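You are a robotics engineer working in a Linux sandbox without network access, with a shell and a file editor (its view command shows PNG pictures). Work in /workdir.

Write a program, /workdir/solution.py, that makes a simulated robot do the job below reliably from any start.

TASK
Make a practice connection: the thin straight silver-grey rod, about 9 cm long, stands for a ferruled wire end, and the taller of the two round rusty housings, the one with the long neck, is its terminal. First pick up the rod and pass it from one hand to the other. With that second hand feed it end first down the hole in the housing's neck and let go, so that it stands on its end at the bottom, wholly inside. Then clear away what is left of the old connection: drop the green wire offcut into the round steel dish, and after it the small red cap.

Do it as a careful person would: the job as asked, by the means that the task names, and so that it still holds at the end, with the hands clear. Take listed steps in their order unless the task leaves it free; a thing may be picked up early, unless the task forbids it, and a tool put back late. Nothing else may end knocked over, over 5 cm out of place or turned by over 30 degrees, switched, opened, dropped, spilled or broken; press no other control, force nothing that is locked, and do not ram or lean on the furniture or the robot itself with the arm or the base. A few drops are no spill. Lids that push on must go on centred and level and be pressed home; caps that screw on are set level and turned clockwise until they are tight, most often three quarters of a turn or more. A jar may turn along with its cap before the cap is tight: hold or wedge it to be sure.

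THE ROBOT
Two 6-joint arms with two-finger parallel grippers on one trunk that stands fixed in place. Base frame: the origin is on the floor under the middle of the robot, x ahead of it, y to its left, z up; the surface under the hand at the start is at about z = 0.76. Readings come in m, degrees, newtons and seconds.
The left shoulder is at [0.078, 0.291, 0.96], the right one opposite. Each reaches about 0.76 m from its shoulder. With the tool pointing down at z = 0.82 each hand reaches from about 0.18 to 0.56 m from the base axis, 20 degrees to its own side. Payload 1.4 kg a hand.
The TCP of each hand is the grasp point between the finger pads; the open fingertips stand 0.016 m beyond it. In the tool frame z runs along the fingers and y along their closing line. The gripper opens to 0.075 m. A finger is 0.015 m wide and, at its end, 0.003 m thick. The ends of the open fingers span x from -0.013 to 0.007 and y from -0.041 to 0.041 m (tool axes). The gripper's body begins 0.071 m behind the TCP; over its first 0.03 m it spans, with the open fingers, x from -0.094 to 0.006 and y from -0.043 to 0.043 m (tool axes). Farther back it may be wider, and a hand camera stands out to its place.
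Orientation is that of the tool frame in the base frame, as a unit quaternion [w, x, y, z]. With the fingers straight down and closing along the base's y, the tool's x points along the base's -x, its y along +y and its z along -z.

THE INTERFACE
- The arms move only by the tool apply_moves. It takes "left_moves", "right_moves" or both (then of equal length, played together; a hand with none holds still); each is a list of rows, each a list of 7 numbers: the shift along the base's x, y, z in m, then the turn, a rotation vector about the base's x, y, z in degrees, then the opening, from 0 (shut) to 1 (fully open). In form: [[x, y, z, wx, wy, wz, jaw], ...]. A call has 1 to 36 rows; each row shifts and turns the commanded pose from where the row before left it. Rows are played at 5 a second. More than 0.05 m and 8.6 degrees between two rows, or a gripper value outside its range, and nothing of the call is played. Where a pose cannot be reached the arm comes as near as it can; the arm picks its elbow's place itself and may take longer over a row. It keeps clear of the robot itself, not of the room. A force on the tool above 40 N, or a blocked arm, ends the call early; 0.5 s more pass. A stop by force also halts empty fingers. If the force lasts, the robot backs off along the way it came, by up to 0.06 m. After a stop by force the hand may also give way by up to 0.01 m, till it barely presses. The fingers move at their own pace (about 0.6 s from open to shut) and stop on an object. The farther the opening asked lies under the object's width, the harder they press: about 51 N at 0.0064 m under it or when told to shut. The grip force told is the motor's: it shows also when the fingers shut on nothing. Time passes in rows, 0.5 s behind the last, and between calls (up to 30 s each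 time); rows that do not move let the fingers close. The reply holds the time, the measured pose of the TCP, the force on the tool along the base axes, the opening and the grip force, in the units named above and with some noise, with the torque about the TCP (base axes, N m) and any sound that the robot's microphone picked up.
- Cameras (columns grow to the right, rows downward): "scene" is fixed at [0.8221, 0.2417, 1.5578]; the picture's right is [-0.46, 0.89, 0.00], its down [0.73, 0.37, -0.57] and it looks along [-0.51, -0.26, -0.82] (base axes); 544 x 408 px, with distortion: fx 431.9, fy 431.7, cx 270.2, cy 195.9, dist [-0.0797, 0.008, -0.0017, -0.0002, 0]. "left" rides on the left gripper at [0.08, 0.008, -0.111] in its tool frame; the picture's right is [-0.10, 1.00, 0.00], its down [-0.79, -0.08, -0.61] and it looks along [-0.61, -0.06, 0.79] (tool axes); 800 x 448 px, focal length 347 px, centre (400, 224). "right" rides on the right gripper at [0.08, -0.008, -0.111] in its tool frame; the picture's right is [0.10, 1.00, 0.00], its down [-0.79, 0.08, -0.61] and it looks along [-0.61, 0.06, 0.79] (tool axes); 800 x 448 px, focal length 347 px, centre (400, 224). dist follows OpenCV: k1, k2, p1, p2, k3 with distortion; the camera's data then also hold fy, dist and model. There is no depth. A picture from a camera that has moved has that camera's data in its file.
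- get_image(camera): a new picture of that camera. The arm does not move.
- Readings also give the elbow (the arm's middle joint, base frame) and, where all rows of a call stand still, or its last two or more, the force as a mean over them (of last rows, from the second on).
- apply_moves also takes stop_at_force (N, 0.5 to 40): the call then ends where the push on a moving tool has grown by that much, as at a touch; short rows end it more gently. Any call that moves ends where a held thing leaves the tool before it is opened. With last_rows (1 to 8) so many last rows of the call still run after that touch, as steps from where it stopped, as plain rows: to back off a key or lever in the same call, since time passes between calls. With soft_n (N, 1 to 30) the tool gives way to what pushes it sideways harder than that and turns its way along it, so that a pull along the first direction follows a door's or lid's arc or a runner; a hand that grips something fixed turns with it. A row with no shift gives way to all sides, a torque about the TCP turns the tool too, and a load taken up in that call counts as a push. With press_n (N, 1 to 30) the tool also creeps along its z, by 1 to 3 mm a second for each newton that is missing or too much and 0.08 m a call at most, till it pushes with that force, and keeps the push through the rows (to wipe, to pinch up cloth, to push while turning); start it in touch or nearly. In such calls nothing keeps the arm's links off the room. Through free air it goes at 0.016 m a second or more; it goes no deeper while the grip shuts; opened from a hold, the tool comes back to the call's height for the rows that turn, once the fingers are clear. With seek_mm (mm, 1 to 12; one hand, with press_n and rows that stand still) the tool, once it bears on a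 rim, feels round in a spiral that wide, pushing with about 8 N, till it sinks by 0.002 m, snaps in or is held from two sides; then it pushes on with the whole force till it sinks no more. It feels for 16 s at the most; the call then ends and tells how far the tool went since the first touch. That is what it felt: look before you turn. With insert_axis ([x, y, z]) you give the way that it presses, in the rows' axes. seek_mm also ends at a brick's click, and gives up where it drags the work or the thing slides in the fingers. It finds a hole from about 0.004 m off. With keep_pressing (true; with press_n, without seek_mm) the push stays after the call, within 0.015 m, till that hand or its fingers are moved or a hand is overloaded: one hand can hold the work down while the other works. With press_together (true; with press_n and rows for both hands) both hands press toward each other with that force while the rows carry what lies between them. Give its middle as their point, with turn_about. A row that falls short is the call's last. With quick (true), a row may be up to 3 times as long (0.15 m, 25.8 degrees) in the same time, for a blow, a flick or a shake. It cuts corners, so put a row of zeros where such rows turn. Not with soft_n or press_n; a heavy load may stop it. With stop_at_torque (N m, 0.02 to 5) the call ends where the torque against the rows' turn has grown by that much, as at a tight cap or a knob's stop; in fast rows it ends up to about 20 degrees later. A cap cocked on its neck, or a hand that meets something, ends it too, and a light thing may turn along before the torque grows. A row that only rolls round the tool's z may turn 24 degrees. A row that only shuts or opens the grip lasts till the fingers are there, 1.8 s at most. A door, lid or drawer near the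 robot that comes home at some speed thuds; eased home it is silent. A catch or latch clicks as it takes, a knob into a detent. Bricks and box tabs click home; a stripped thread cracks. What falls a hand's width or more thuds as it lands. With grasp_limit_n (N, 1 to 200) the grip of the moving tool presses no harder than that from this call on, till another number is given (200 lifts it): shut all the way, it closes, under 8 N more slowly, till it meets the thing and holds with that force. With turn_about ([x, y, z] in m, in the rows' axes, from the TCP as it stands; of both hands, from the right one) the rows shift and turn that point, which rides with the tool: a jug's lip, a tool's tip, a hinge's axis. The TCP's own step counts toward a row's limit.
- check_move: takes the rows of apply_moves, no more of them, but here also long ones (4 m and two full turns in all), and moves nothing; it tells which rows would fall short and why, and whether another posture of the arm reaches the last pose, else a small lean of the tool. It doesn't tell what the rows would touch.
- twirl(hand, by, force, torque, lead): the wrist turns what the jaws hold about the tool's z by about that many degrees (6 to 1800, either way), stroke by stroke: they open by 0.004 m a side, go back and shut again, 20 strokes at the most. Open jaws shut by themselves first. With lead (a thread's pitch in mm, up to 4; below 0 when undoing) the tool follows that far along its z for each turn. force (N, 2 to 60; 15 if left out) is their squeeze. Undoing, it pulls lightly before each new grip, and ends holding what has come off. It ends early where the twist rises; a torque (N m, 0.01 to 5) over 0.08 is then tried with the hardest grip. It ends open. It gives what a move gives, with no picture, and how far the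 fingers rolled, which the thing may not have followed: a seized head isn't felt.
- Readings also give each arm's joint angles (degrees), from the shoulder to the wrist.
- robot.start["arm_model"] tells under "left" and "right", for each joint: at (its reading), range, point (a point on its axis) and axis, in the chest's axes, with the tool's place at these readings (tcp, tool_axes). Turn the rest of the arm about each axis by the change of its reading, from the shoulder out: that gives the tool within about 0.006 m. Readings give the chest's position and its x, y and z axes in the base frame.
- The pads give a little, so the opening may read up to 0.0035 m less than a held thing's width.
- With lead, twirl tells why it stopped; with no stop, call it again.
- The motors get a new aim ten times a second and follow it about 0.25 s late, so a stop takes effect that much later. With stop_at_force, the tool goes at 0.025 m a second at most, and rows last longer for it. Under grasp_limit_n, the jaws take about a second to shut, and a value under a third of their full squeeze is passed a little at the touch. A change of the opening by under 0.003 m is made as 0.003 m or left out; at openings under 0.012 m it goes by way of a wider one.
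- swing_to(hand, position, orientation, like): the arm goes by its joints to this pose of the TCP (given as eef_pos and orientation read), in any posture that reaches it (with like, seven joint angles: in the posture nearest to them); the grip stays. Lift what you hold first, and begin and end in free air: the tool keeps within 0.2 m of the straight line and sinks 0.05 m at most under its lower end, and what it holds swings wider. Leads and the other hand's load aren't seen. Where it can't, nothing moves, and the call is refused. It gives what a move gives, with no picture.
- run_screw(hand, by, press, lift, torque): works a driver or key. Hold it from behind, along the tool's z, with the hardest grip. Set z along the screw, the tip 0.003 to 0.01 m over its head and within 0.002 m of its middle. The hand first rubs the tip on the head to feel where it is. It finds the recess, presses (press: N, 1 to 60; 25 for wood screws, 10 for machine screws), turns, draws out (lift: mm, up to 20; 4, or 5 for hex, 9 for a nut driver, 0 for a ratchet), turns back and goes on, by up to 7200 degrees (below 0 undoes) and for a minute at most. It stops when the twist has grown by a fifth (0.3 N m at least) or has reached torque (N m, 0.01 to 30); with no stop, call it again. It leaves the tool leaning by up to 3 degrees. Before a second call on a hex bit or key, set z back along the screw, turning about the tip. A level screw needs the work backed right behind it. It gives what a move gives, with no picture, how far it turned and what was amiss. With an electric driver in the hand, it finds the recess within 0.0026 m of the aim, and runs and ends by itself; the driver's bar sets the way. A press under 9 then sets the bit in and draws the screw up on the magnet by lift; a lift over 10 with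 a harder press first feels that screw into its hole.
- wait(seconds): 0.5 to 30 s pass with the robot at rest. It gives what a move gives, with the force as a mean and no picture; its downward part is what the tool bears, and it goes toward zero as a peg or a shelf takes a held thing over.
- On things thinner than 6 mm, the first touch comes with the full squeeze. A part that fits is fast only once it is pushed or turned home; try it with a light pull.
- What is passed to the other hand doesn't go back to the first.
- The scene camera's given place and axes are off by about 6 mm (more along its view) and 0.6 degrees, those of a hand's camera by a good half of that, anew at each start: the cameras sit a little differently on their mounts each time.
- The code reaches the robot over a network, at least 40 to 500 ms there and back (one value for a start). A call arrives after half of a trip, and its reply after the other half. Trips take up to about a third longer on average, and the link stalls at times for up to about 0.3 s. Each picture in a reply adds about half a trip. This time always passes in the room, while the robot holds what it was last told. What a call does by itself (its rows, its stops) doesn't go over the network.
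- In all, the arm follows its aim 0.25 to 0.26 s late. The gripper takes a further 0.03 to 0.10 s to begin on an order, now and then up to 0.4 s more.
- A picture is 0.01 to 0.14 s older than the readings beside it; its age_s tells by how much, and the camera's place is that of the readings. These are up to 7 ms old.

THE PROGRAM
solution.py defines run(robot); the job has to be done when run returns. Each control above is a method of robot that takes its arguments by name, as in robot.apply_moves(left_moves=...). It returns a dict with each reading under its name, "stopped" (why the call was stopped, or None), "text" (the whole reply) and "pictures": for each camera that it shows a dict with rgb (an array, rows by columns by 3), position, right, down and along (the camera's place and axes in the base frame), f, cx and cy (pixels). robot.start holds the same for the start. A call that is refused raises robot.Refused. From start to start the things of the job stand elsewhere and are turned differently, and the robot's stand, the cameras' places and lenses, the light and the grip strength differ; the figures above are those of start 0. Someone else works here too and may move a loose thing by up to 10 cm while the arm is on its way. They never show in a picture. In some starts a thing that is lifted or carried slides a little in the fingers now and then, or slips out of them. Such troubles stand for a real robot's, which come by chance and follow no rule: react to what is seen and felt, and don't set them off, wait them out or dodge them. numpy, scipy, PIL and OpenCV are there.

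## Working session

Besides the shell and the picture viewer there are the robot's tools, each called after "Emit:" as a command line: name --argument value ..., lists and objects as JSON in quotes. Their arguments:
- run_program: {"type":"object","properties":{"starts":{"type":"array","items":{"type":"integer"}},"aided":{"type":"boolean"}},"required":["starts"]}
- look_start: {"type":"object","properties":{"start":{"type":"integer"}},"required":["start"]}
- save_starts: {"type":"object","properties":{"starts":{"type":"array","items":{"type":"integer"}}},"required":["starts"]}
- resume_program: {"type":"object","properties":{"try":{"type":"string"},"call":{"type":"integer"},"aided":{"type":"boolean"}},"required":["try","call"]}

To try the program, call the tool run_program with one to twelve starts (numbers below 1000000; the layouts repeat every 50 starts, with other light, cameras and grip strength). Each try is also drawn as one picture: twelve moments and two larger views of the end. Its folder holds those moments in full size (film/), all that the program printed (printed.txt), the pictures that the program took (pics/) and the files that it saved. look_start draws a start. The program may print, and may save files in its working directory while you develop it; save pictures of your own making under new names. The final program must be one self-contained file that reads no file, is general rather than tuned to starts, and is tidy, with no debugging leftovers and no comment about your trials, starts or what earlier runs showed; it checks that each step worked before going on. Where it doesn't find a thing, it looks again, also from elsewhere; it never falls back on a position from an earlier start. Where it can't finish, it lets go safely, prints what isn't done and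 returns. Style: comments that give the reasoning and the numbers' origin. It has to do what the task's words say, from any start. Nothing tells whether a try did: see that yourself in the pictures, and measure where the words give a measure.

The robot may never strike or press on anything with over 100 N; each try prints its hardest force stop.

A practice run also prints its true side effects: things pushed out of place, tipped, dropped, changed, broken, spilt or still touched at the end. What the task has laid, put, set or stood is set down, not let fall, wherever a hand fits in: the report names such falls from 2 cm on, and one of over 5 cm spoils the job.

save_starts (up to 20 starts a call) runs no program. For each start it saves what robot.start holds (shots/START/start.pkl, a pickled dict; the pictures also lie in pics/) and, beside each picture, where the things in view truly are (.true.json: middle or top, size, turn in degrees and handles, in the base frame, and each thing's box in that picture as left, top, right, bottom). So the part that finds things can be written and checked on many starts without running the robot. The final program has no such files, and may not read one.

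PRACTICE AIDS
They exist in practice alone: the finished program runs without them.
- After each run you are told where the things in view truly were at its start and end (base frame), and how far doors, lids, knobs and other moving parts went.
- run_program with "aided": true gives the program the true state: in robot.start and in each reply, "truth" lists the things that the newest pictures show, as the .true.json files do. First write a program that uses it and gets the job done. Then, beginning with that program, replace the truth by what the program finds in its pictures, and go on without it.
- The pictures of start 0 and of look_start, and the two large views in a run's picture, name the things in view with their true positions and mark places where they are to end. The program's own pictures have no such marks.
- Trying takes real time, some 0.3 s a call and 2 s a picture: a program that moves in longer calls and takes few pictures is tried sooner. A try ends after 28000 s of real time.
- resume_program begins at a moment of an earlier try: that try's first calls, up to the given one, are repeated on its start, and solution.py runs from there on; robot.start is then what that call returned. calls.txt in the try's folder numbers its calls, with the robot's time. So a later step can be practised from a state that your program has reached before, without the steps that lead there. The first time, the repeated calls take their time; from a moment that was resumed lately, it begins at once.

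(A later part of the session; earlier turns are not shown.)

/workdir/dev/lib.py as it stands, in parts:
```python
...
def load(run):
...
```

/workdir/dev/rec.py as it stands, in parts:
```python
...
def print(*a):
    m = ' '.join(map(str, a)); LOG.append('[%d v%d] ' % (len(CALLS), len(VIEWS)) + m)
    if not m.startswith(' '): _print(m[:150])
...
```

```bash
cd /workdir; cat > dev/v_final.py <<'E'
import json, numpy as np, cv2
pics={40:['119_left'],41:['124_right'],42:['119_left'],43:['124_left'],44:['118_left'],45:['125_left'],46:['123_left'],48:['127_right'],49:['120_left'],47:['118_left','121_left','126_left','132_right','137_right','142_right']}
tiles=[]
for s,names in pics.items():
    t=json.load(open(f'shots/{s}/pics/000_scene.true.json'))
    things=t if isinstance(t,list) else t.get('things',t)
    if s==40: print(json.dumps(things)[:1500])
    it=things if isinstance(things,list) else [dict(name=k,**v) for k,v in things.items()]
    hs=[x for x in it if 'hous' in x['name'] or 'hub' in x['name']]
    def top(x):
        p=x.get('middle') or x.get('top'); return p[2]
    h=max(hs,key=lambda x:x['size'][2])
    p=np.array(h.get('middle') or h.get('top')); p[2]=0.878
    for n in names:
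        c=json.load(open(f'runs/020_start{s}/pics/{n}.json')); im=cv2.imread(f'runs/020_start{s}/pics/{n}.png')
        d=p-np.array(c['position']); z=d@c['along']
        u=c['cx']+c['f']*(d@c['right'])/z; v=c['cy']+c['f']*(d@c['down'])/z
        crop=cv2.getRectSubPix(im,(170,170),(float(u),float(v)))
        crop=(255*(crop/255.)**0.7).astype(np.uint8)
        crop=cv2.resize(crop,(340,340),interpolation=cv2.INTER_CUBIC)
        cv2.putText(crop,f'{s} {n}',(4,16),0,0.55,(0,255,0),1)
        tiles.append(crop)
while len(tiles)%4: tiles.append(0*tiles[0])
cv2.imwrite('dev/final_bores.png',np.vstack([np.hstack(tiles[i:i+4]) for i in range(0,len(tiles),4)]))
E
python3 dev/v_final.py
```

```text
[{"name": "welding rod stub", "centre": [0.423, -0.097, 0.762], "size": [0.085, 0.004, 0.004], "yaw": -27.0, "tilt": 0, "foot_top_z": [0.76, 0.764], "box": [237, 164, 280, 171]}, {"name": "green wire offcut", "centre": [0.617, 0.167, 0.762], "size": [0.028, 0.08, 0.006], "yaw": 38.0, "tilt": 0, "foot_top_z": [0.759, 0.765], "box": [190, 311, 224, 344]}, {"name": "steel parts dish", "centre": [0.428, 0.092, 0.781], "size": [0.15, 0.146, 0.042], "yaw": 99.0, "tilt": 0, "foot_top_z": [0.76, 0.802], "box": [250, 205, 337, 285]}, {"name": "red thread cap", "centre": [0.393, -0.029, 0.768], "size": [0.032, 0.032, 0.016], "yaw": -27.0, "tilt": 0, "foot_top_z": [0.76, 0.776], "box": [277, 180, 294, 198]}, {"name": "nut", "centre": [0.425, 0.112, 0.778], "size": [0.019, 0.016, 0.008], "yaw": 99.0, "tilt": 0, "foot_top_z": [0.774, 0.782], "box": [293, 252, 304, 262]}, {"name": "nut", "centre": [0.454, 0.056, 0.778], "size": [0.019, 0.016, 0.008], "yaw": 99.0, "tilt": 0, "foot_top_z": [0.774, 0.782], "box": [267, 230, 277, 241]}, {"name": "slatted gate leaf", "centre": [0.414, -0.691, 1.186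], "handles": [[0.509, -0.701, 1.21]], "moves": "turns", "axis": [0.0, 0.0, -1.0], "pivot": [0.289, -0.666, 0.76], "now": 0.0, "shut_open": [0.0, 170.0], "box": [134, -25, 161, -18]}, {"name": "lattice gate", "centre": [0.527, -0.636, 1.183], "handles": [[0.305, -0.647, 1.16]], "moves": "turns", "axis": [0.0, 0.0, 1.0], "pivot": [0.758, -0.62, 0.76], "now": 0.0, "shut_open": [32.0, -35.0], "box": [21,Traceback (most recent call last):
  File "/workdir/dev/v_final.py", line 13, in <module>
    p=np.array(h.get('middle') or h.get('top')); p[2]=0.878
                                                 ~^^^
IndexError: too many indices for array: array is 0-dimensional, but 1 were indexed
```

```bash
cd /workdir; python3 - <<'E'
import json
for s in (40,47):
    for x in json.load(open(f'shots/{s}/pics/000_scene.true.json')): print(s,x['name'],x.get('centre'),x.get('size'))
E
sed -i "s/h.get('middle') or h.get('top')/h['centre']/" dev/v_final.py; python3 dev/v_final.py >/dev/null
```

```text
Traceback (most recent call last):
  File "<stdin>", line 3, in <module>
TypeError: string indices must be integers, not 'str'
Traceback (most recent call last):
  File "/workdir/dev/v_final.py", line 12, in <module>
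    h=max(hs,key=lambda x:x['size'][2])
  File "/workdir/dev/v_final.py", line 12, in <lambda>
    h=max(hs,key=lambda x:x['size'][2])
                          ~~~~~~~~~^^^
IndexError: list index out of range
```

```bash
cd /workdir; python3 - <<'E'
import json
for s in (40,47):
    t=json.load(open(f'shots/{s}/pics/000_scene.true.json')); print(list(t))
    for x in t['things']: print(s,x['name'],x.get('centre'),x.get('size'),x.get('foot_top_z'))
E
```

```text
['time_s', 'things']
40 welding rod stub [0.423, -0.097, 0.762] [0.085, 0.004, 0.004] [0.76, 0.764]
40 green wire offcut [0.617, 0.167, 0.762] [0.028, 0.08, 0.006] [0.759, 0.765]
40 steel parts dish [0.428, 0.092, 0.781] [0.15, 0.146, 0.042] [0.76, 0.802]
40 red thread cap [0.393, -0.029, 0.768] [0.032, 0.032, 0.016] [0.76, 0.776]
40 nut [0.425, 0.112, 0.778] [0.019, 0.016, 0.008] [0.774, 0.782]
40 nut [0.454, 0.056, 0.778] [0.019, 0.016, 0.008] [0.774, 0.782]
40 slatted gate leaf [0.414, -0.691, 1.186] None None
40 lattice gate [0.527, -0.636, 1.183] None None
40 tall bearing housing [0.61, 0.0, 0.819] [0.137, 0.137, 0.118] [0.76, 0.878]
['time_s', 'things']
47 welding rod stub [0.432, -0.156, 0.762] [0.085, 0.004, 0.004] [0.76, 0.764]
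47 green wire offcut [0.635, 0.267, 0.762] [0.028, 0.08, 0.006] [0.759, 0.765]
47 steel parts dish [0.408, 0.172, 0.781] [0.15, 0.146, 0.042] [0.76, 0.802]
47 red thread cap [0.443, 0.03, 0.768] [0.032, 0.032, 0.016] [0.76, 0.776]
47 nut [0.37, 0.149, 0.778] [0.019, 0.016, 0.008] [0.774, 0.782]
47 nut [0.428, 0.174, 0.778] [0.019, 0.016, 0.008] [0.774, 0.782]
47 slatted gate leaf [0.414, -0.641, 1.186] None None
47 lattice gate [0.527, -0.586, 1.183] None None
47 tall bearing housing [0.61, 0.05, 0.819] [0.137, 0.137, 0.118] [0.76, 0.878]
47 rusty wire offcut [0.661, -0.485, 0.761] [0.03, 0.003, 0.003] [0.76, 0.763]
47 swarf crumb [0.665, -0.459, 0.762] [0.012, 0.01, 0.005] [0.76, 0.765]
```

```bash
cd /workdir; python3 - <<'E'
s=open('dev/v_final.py').read()
s=s.replace("hs=[x for x in it if 'hous' in x['name'] or 'hub' in x['name']]","hs=[x for x in it if x['name']=='tall bearing housing']").replace("h=max(hs,key=lambda x:x['size'][2])","h=hs[0]").replace("    if s==40: print(json.dumps(things)[:1500])\n","")
open('dev/v_final.py','w').write(s)
E
python3 dev/v_final.py
```

```text
(no output)
```

View /workdir/dev/final_bores.png

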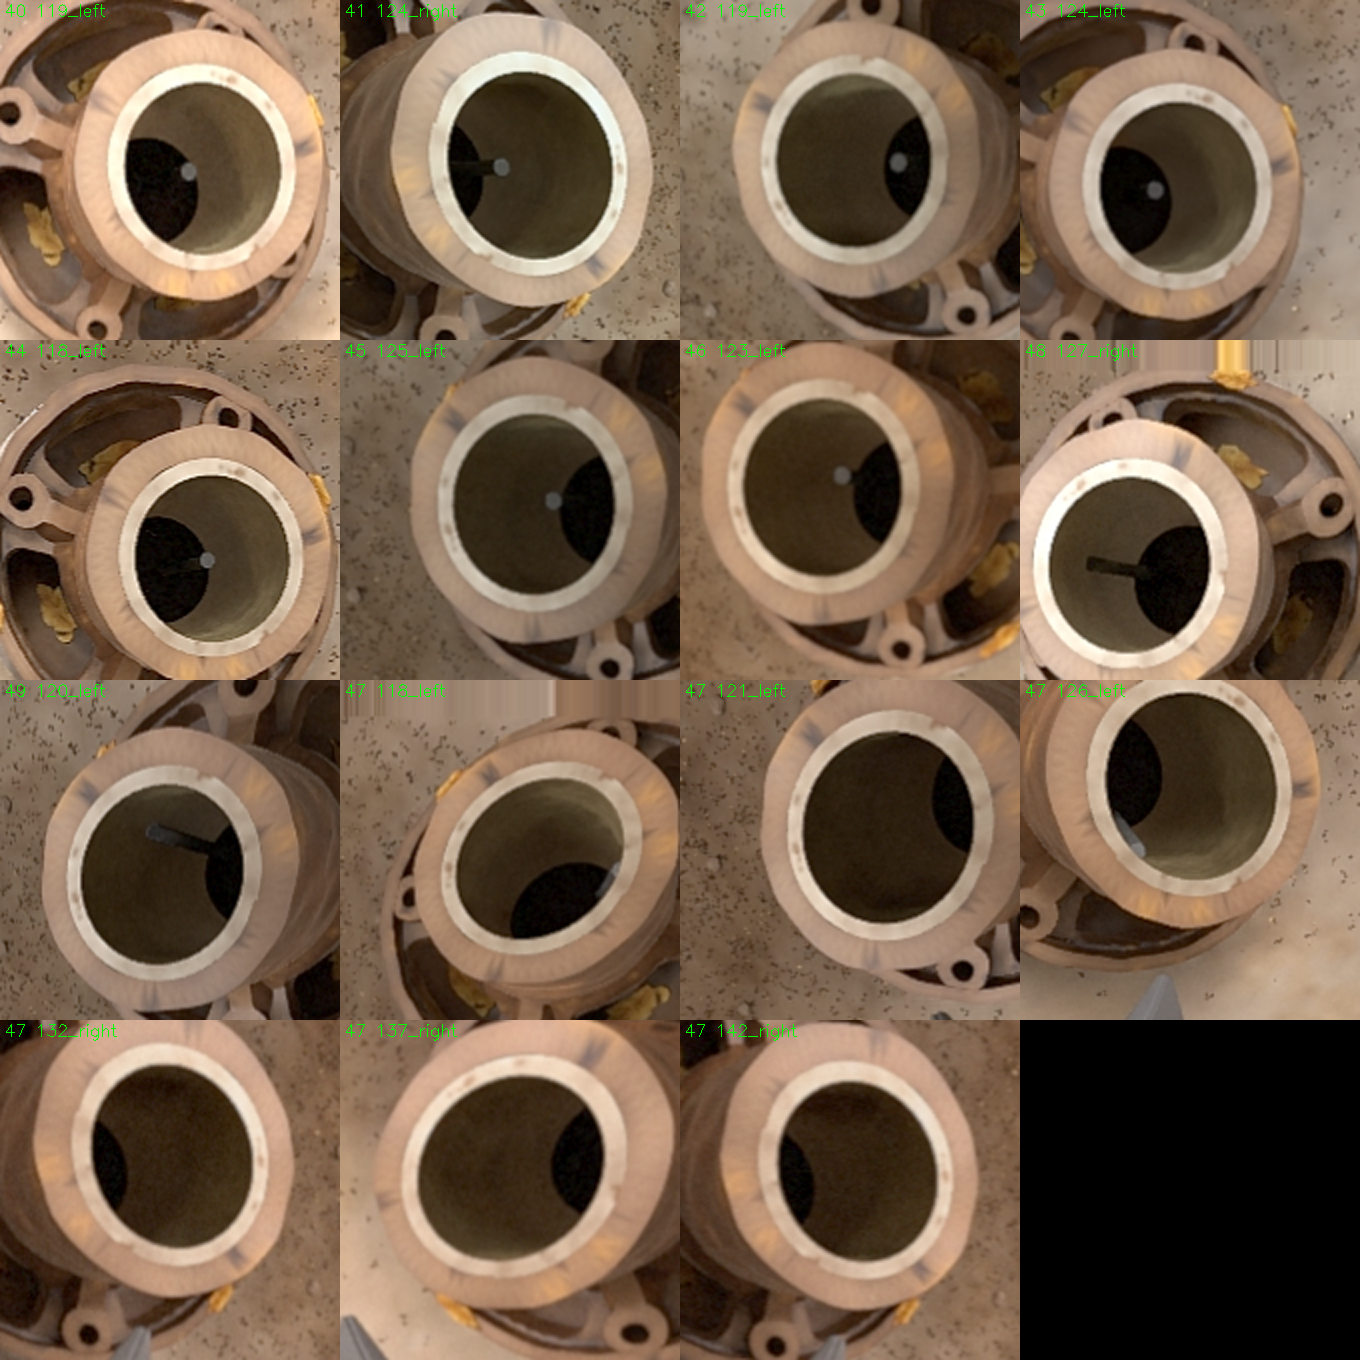

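```bash
cd /workdir; python3 - <<'E'
import cv2, glob, numpy as np, json
t=[]
for s in range(40,50):
    f=sorted(glob.glob(f'runs/020_start{s}/film/*.png'))[-1]
    im=cv2.resize(cv2.imread(f),(408,306),interpolation=cv2.INTER_AREA); cv2.putText(im,f'{s} {f.split("_")[-1][:-4]}',(4,16),0,0.55,(0,255,0),1); t.append(im)
t+= [0*t[0]]*2
cv2.imwrite('dev/final_ends.png',np.vstack([np.hstack(t[i:i+4]) for i in range(0,12,4)]))
pics={40:154,41:157,42:152,43:159,44:153,45:159,46:157,47:211,48:159,49:153}
tiles=[]
for s in range(40,50):
    d=[x for x in json.load(open(f'shots/{s}/pics/000_scene.true.json'))['things'] if x['name']=='steel parts dish'][0]
    p=np.array(d['centre'])
    fs=[f for f in sorted(glob.glob(f'runs/020_start{s}/pics/*.png')) if 'scene' not in f]
    for f in ([f for f in fs if f'/{pics[s]:03d}_' in f][0], fs[-1]):
        c=json.load(open(f[:-4]+'.json')); im=cv2.imread(f)
        v=p-np.array(c['position']); z=v@c['along']
        crop=cv2.getRectSubPix(im,(260,260),(float(c['cx']+c['f']*(v@c['right'])/z),float(c['cy']+c['f']*(v@c['down'])/z)))
        cv2.putText(crop,f'{s} {f.split("/")[-1][:-4]}',(4,16),0,0.5,(0,255,0),1); tiles.append(crop)
cv2.imwrite('dev/final_dish.png',np.vstack([np.hstack(tiles[i:i+4]) for i in range(0,20,4)]))
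E
sed -n 56,100p runs/020_start48/calls.txt; sed -n 924,980p solution.py
```

```text
56 124.5 s swing_to
57 126.7 s wait
58 132.8 s apply_moves
59 134.5 s apply_moves
60 135.4 s apply_moves
61 139.4 s apply_moves
62 140.5 s wait
63 140.7 s get_image
64 142.3 s apply_moves
65 143.5 s wait
66 143.7 s get_image
67 145.2 s wait
68 145.3 s get_image
69 147.3 s apply_moves
70 152.3 s apply_moves
71 153.5 s wait
72 153.7 s get_image
73 155.9 s apply_moves
74 156.8 s apply_moves
75 157.9 s apply_moves
76 159.4 s apply_moves
77 161.5 s apply_moves
78 167.2 s apply_moves
79 172.6 s apply_moves
80 173.8 s apply_moves
81 177.8 s apply_moves
82 179.0 s wait
83 179.1 s get_image
84 180.7 s apply_moves
85 181.8 s wait
86 182.0 s get_image
87 183.5 s wait
88 183.6 s get_image
89 188.3 s apply_moves
90 189.2 s apply_moves
91 191.5 s apply_moves
92 192.7 s wait
93 192.9 s get_image
94 195.2 s apply_moves
95 196.0 s apply_moves
96 197.7 s apply_moves
97 199.1 s apply_moves
98 202.4 s apply_moves
99 203.7 s apply_moves
100 209.2 s apply_moves
    def _play(self, hand, poses, **options):
        """Send the commanded pose through poses, in calls of up to 36 rows."""
        rows, last = [], self.commanded[hand]
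        for pose in poses:
            step = np.append((pose - last)[:3, 3], turn_between(last, pose) / DEG)
            # A row may be 0.05 m and 8.6 degrees long.
            count = 1 + int(max(np.linalg.norm(step[:3]) / 0.045, np.linalg.norm(step[3:]) / 8))
            rows += [[*(step / count).tolist(), self.opening[hand] / MAX_OPENING]] * count
            last = pose
        self.commanded[hand] = last
        reason = None
        for first in range(0, len(rows), 36):
            moves = {hand + "_moves": rows[first:first + 36]}
            self.state = self.robot.apply_moves(**moves, **options)
            reason = self.state["stopped"]
            if not reason and "out of reach" in self.state["text"]:
                reason = "a pose was out of its reach"
                self.arms[hand].dead_ends.append(self.reading(hand).q)
            if reason:
                break
        if reason:
            self._find_command(hand)
            raise Setback(f"the {hand} arm stopped: {reason}")

    def _find_command(self, hand):
        """After a stop the command is unknown; a swing to where the hand is sets it anew."""
        self.commanded[hand] = self._read_pose(hand)
        try:
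            self.state = self.robot.swing_to(hand=hand, position=self.state[hand + "_eef_pos"],
                                             orientation=self.state[hand + "_orientation"],
                                             like=self.state[hand + "_joint angles"])
        except self.robot.Refused:
            pass

    def follow(self, hand, path):
        """Take the tool through true poses, each joint's command leading it by its friction."""
        arm, now = self.arms[hand], self.reading(hand)
        last = arm.solve(now.tool)[0]
        lead = arm.solve(self.commanded[hand])[0] - last
        last = last + self.survey.joint_errors(hand, now)
        poses = []
        for pose in path:
            q = arm.reach(pose)[0]
            way = np.sign(q - last) * (abs(q - last) > 0.04 * DEG)
            # A joint that goes on the same way keeps a larger lead that it has needed.
            friction = self.FRICTION + self.LOAD_FRICTION * abs(arm.weight_torques(q))
            lead = np.where(way != 0, way * np.clip(lead * way, friction, 4 * friction), lead)
            as_read = q - arm.zero_errors
            there = Reading(arm, as_read, pose, arm.chain(as_read + lead)[0])
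            aim = q - self.survey.joint_errors(hand, there) + lead
            poses.append(arm.chain(np.clip(aim, arm.limits[:, 0] + DEG, arm.limits[:, 1] - DEG))[0])
            last = q
        self._play(hand, poses)

    def line(self, hand, goal, step=0.015):
        self.follow(hand, straight_path(self.tool(hand), goal, step))
```

View /workdir/dev/final_ends.png

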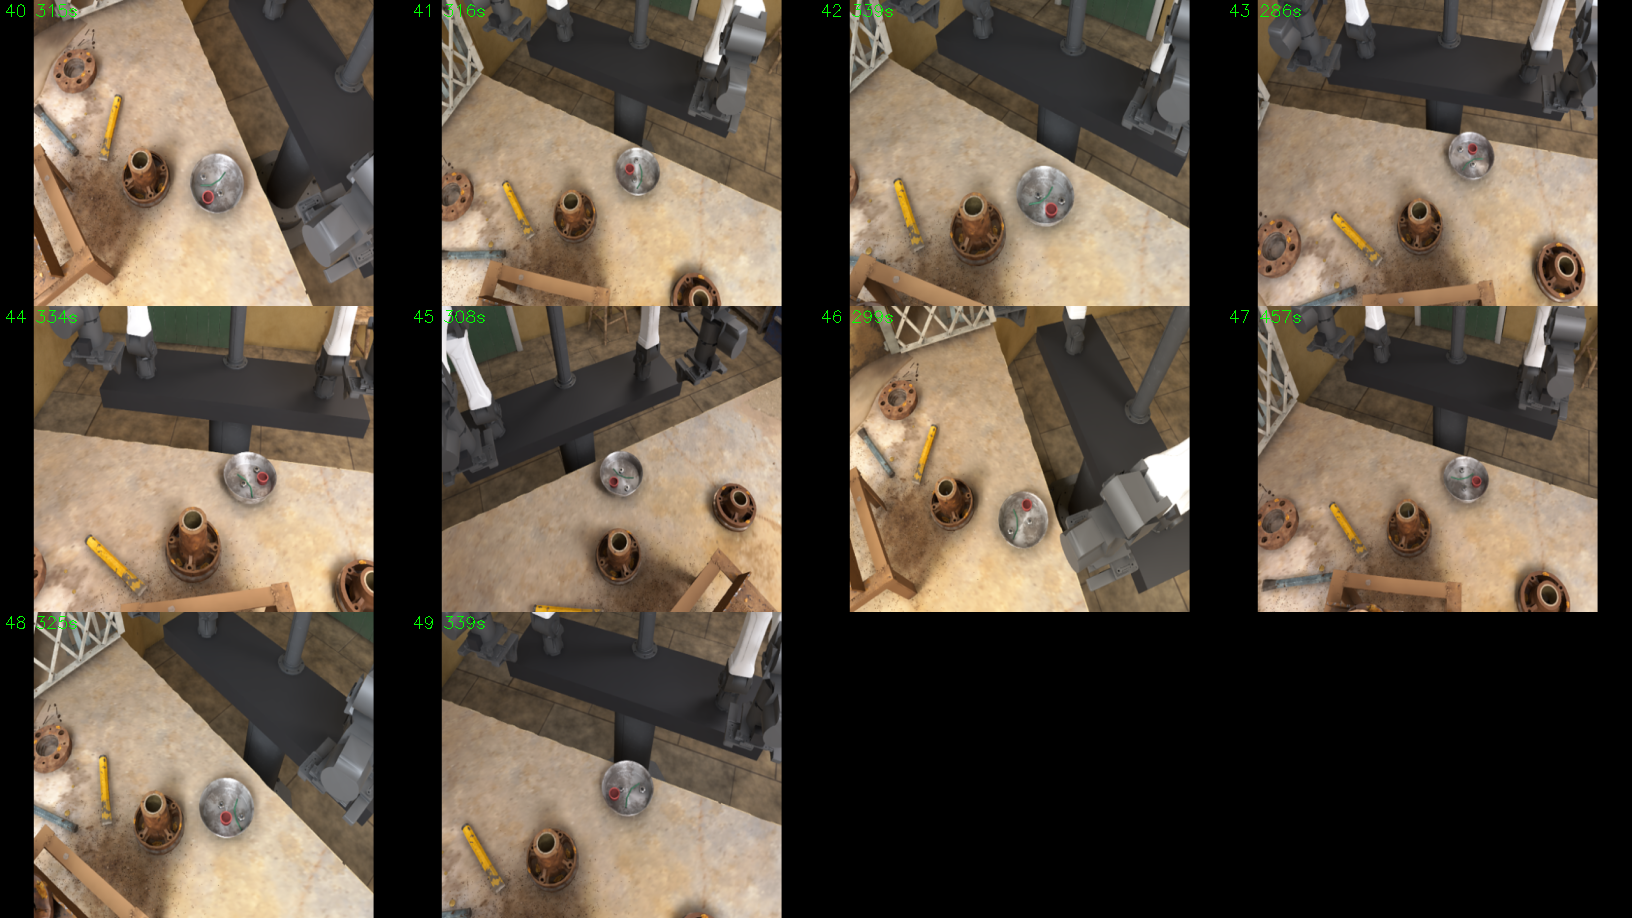

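View /workdir/dev/final_dish.png

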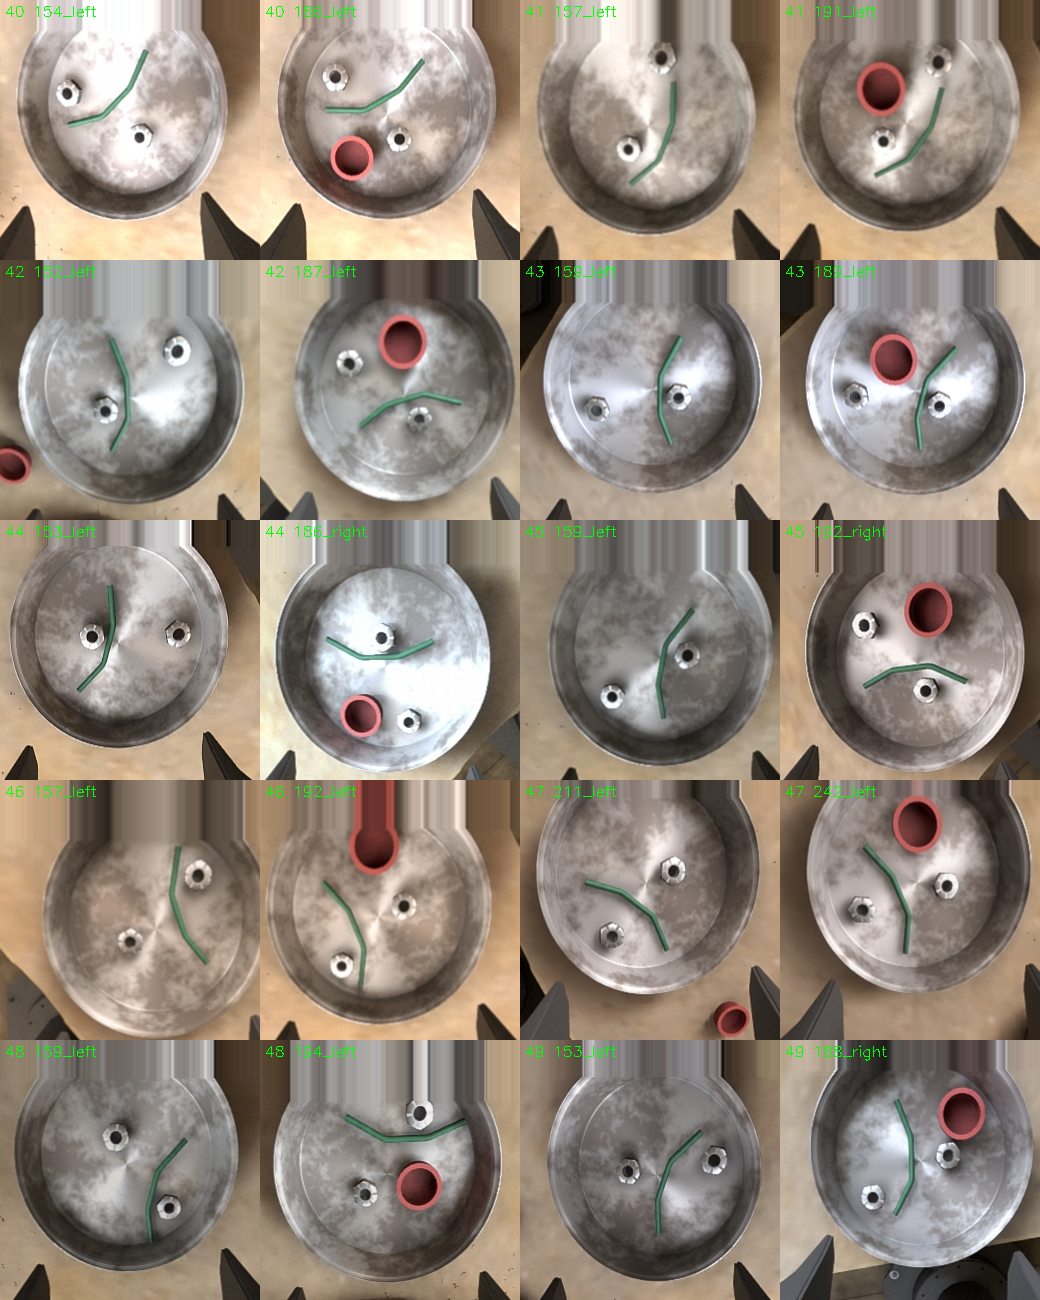

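```bash
cd /workdir; python3 -m py_compile solution.py && echo compiles; for s in 40 41 42 43 44 45 46 47 48 49; do cmp solution.py runs/020_start$s/solution.py || echo differs $s; done; grep -n -i "open(\|pickle\|truth\|imwrite\|imread\|np\.load\|np\.save\|debug\|trial\|start [0-9]\|earlier run\|TODO" solution.py; grep -n "print(" solution.py; grep -n "^import\|^from" solution.py
```

```text
compiles
1821:            print("The rod went down the hole and is nowhere outside, but does not show inside.")
1887:                print(f"Setback: {trouble}.")
1902:    print("Not done: " + "; ".join(to_do) + "." if to_do else "Done.")
2:from collections import namedtuple
3:from copy import copy
5:import cv2
6:import numpy as np
7:from scipy.optimize import least_squares
8:from scipy.spatial.transform import Rotation
```

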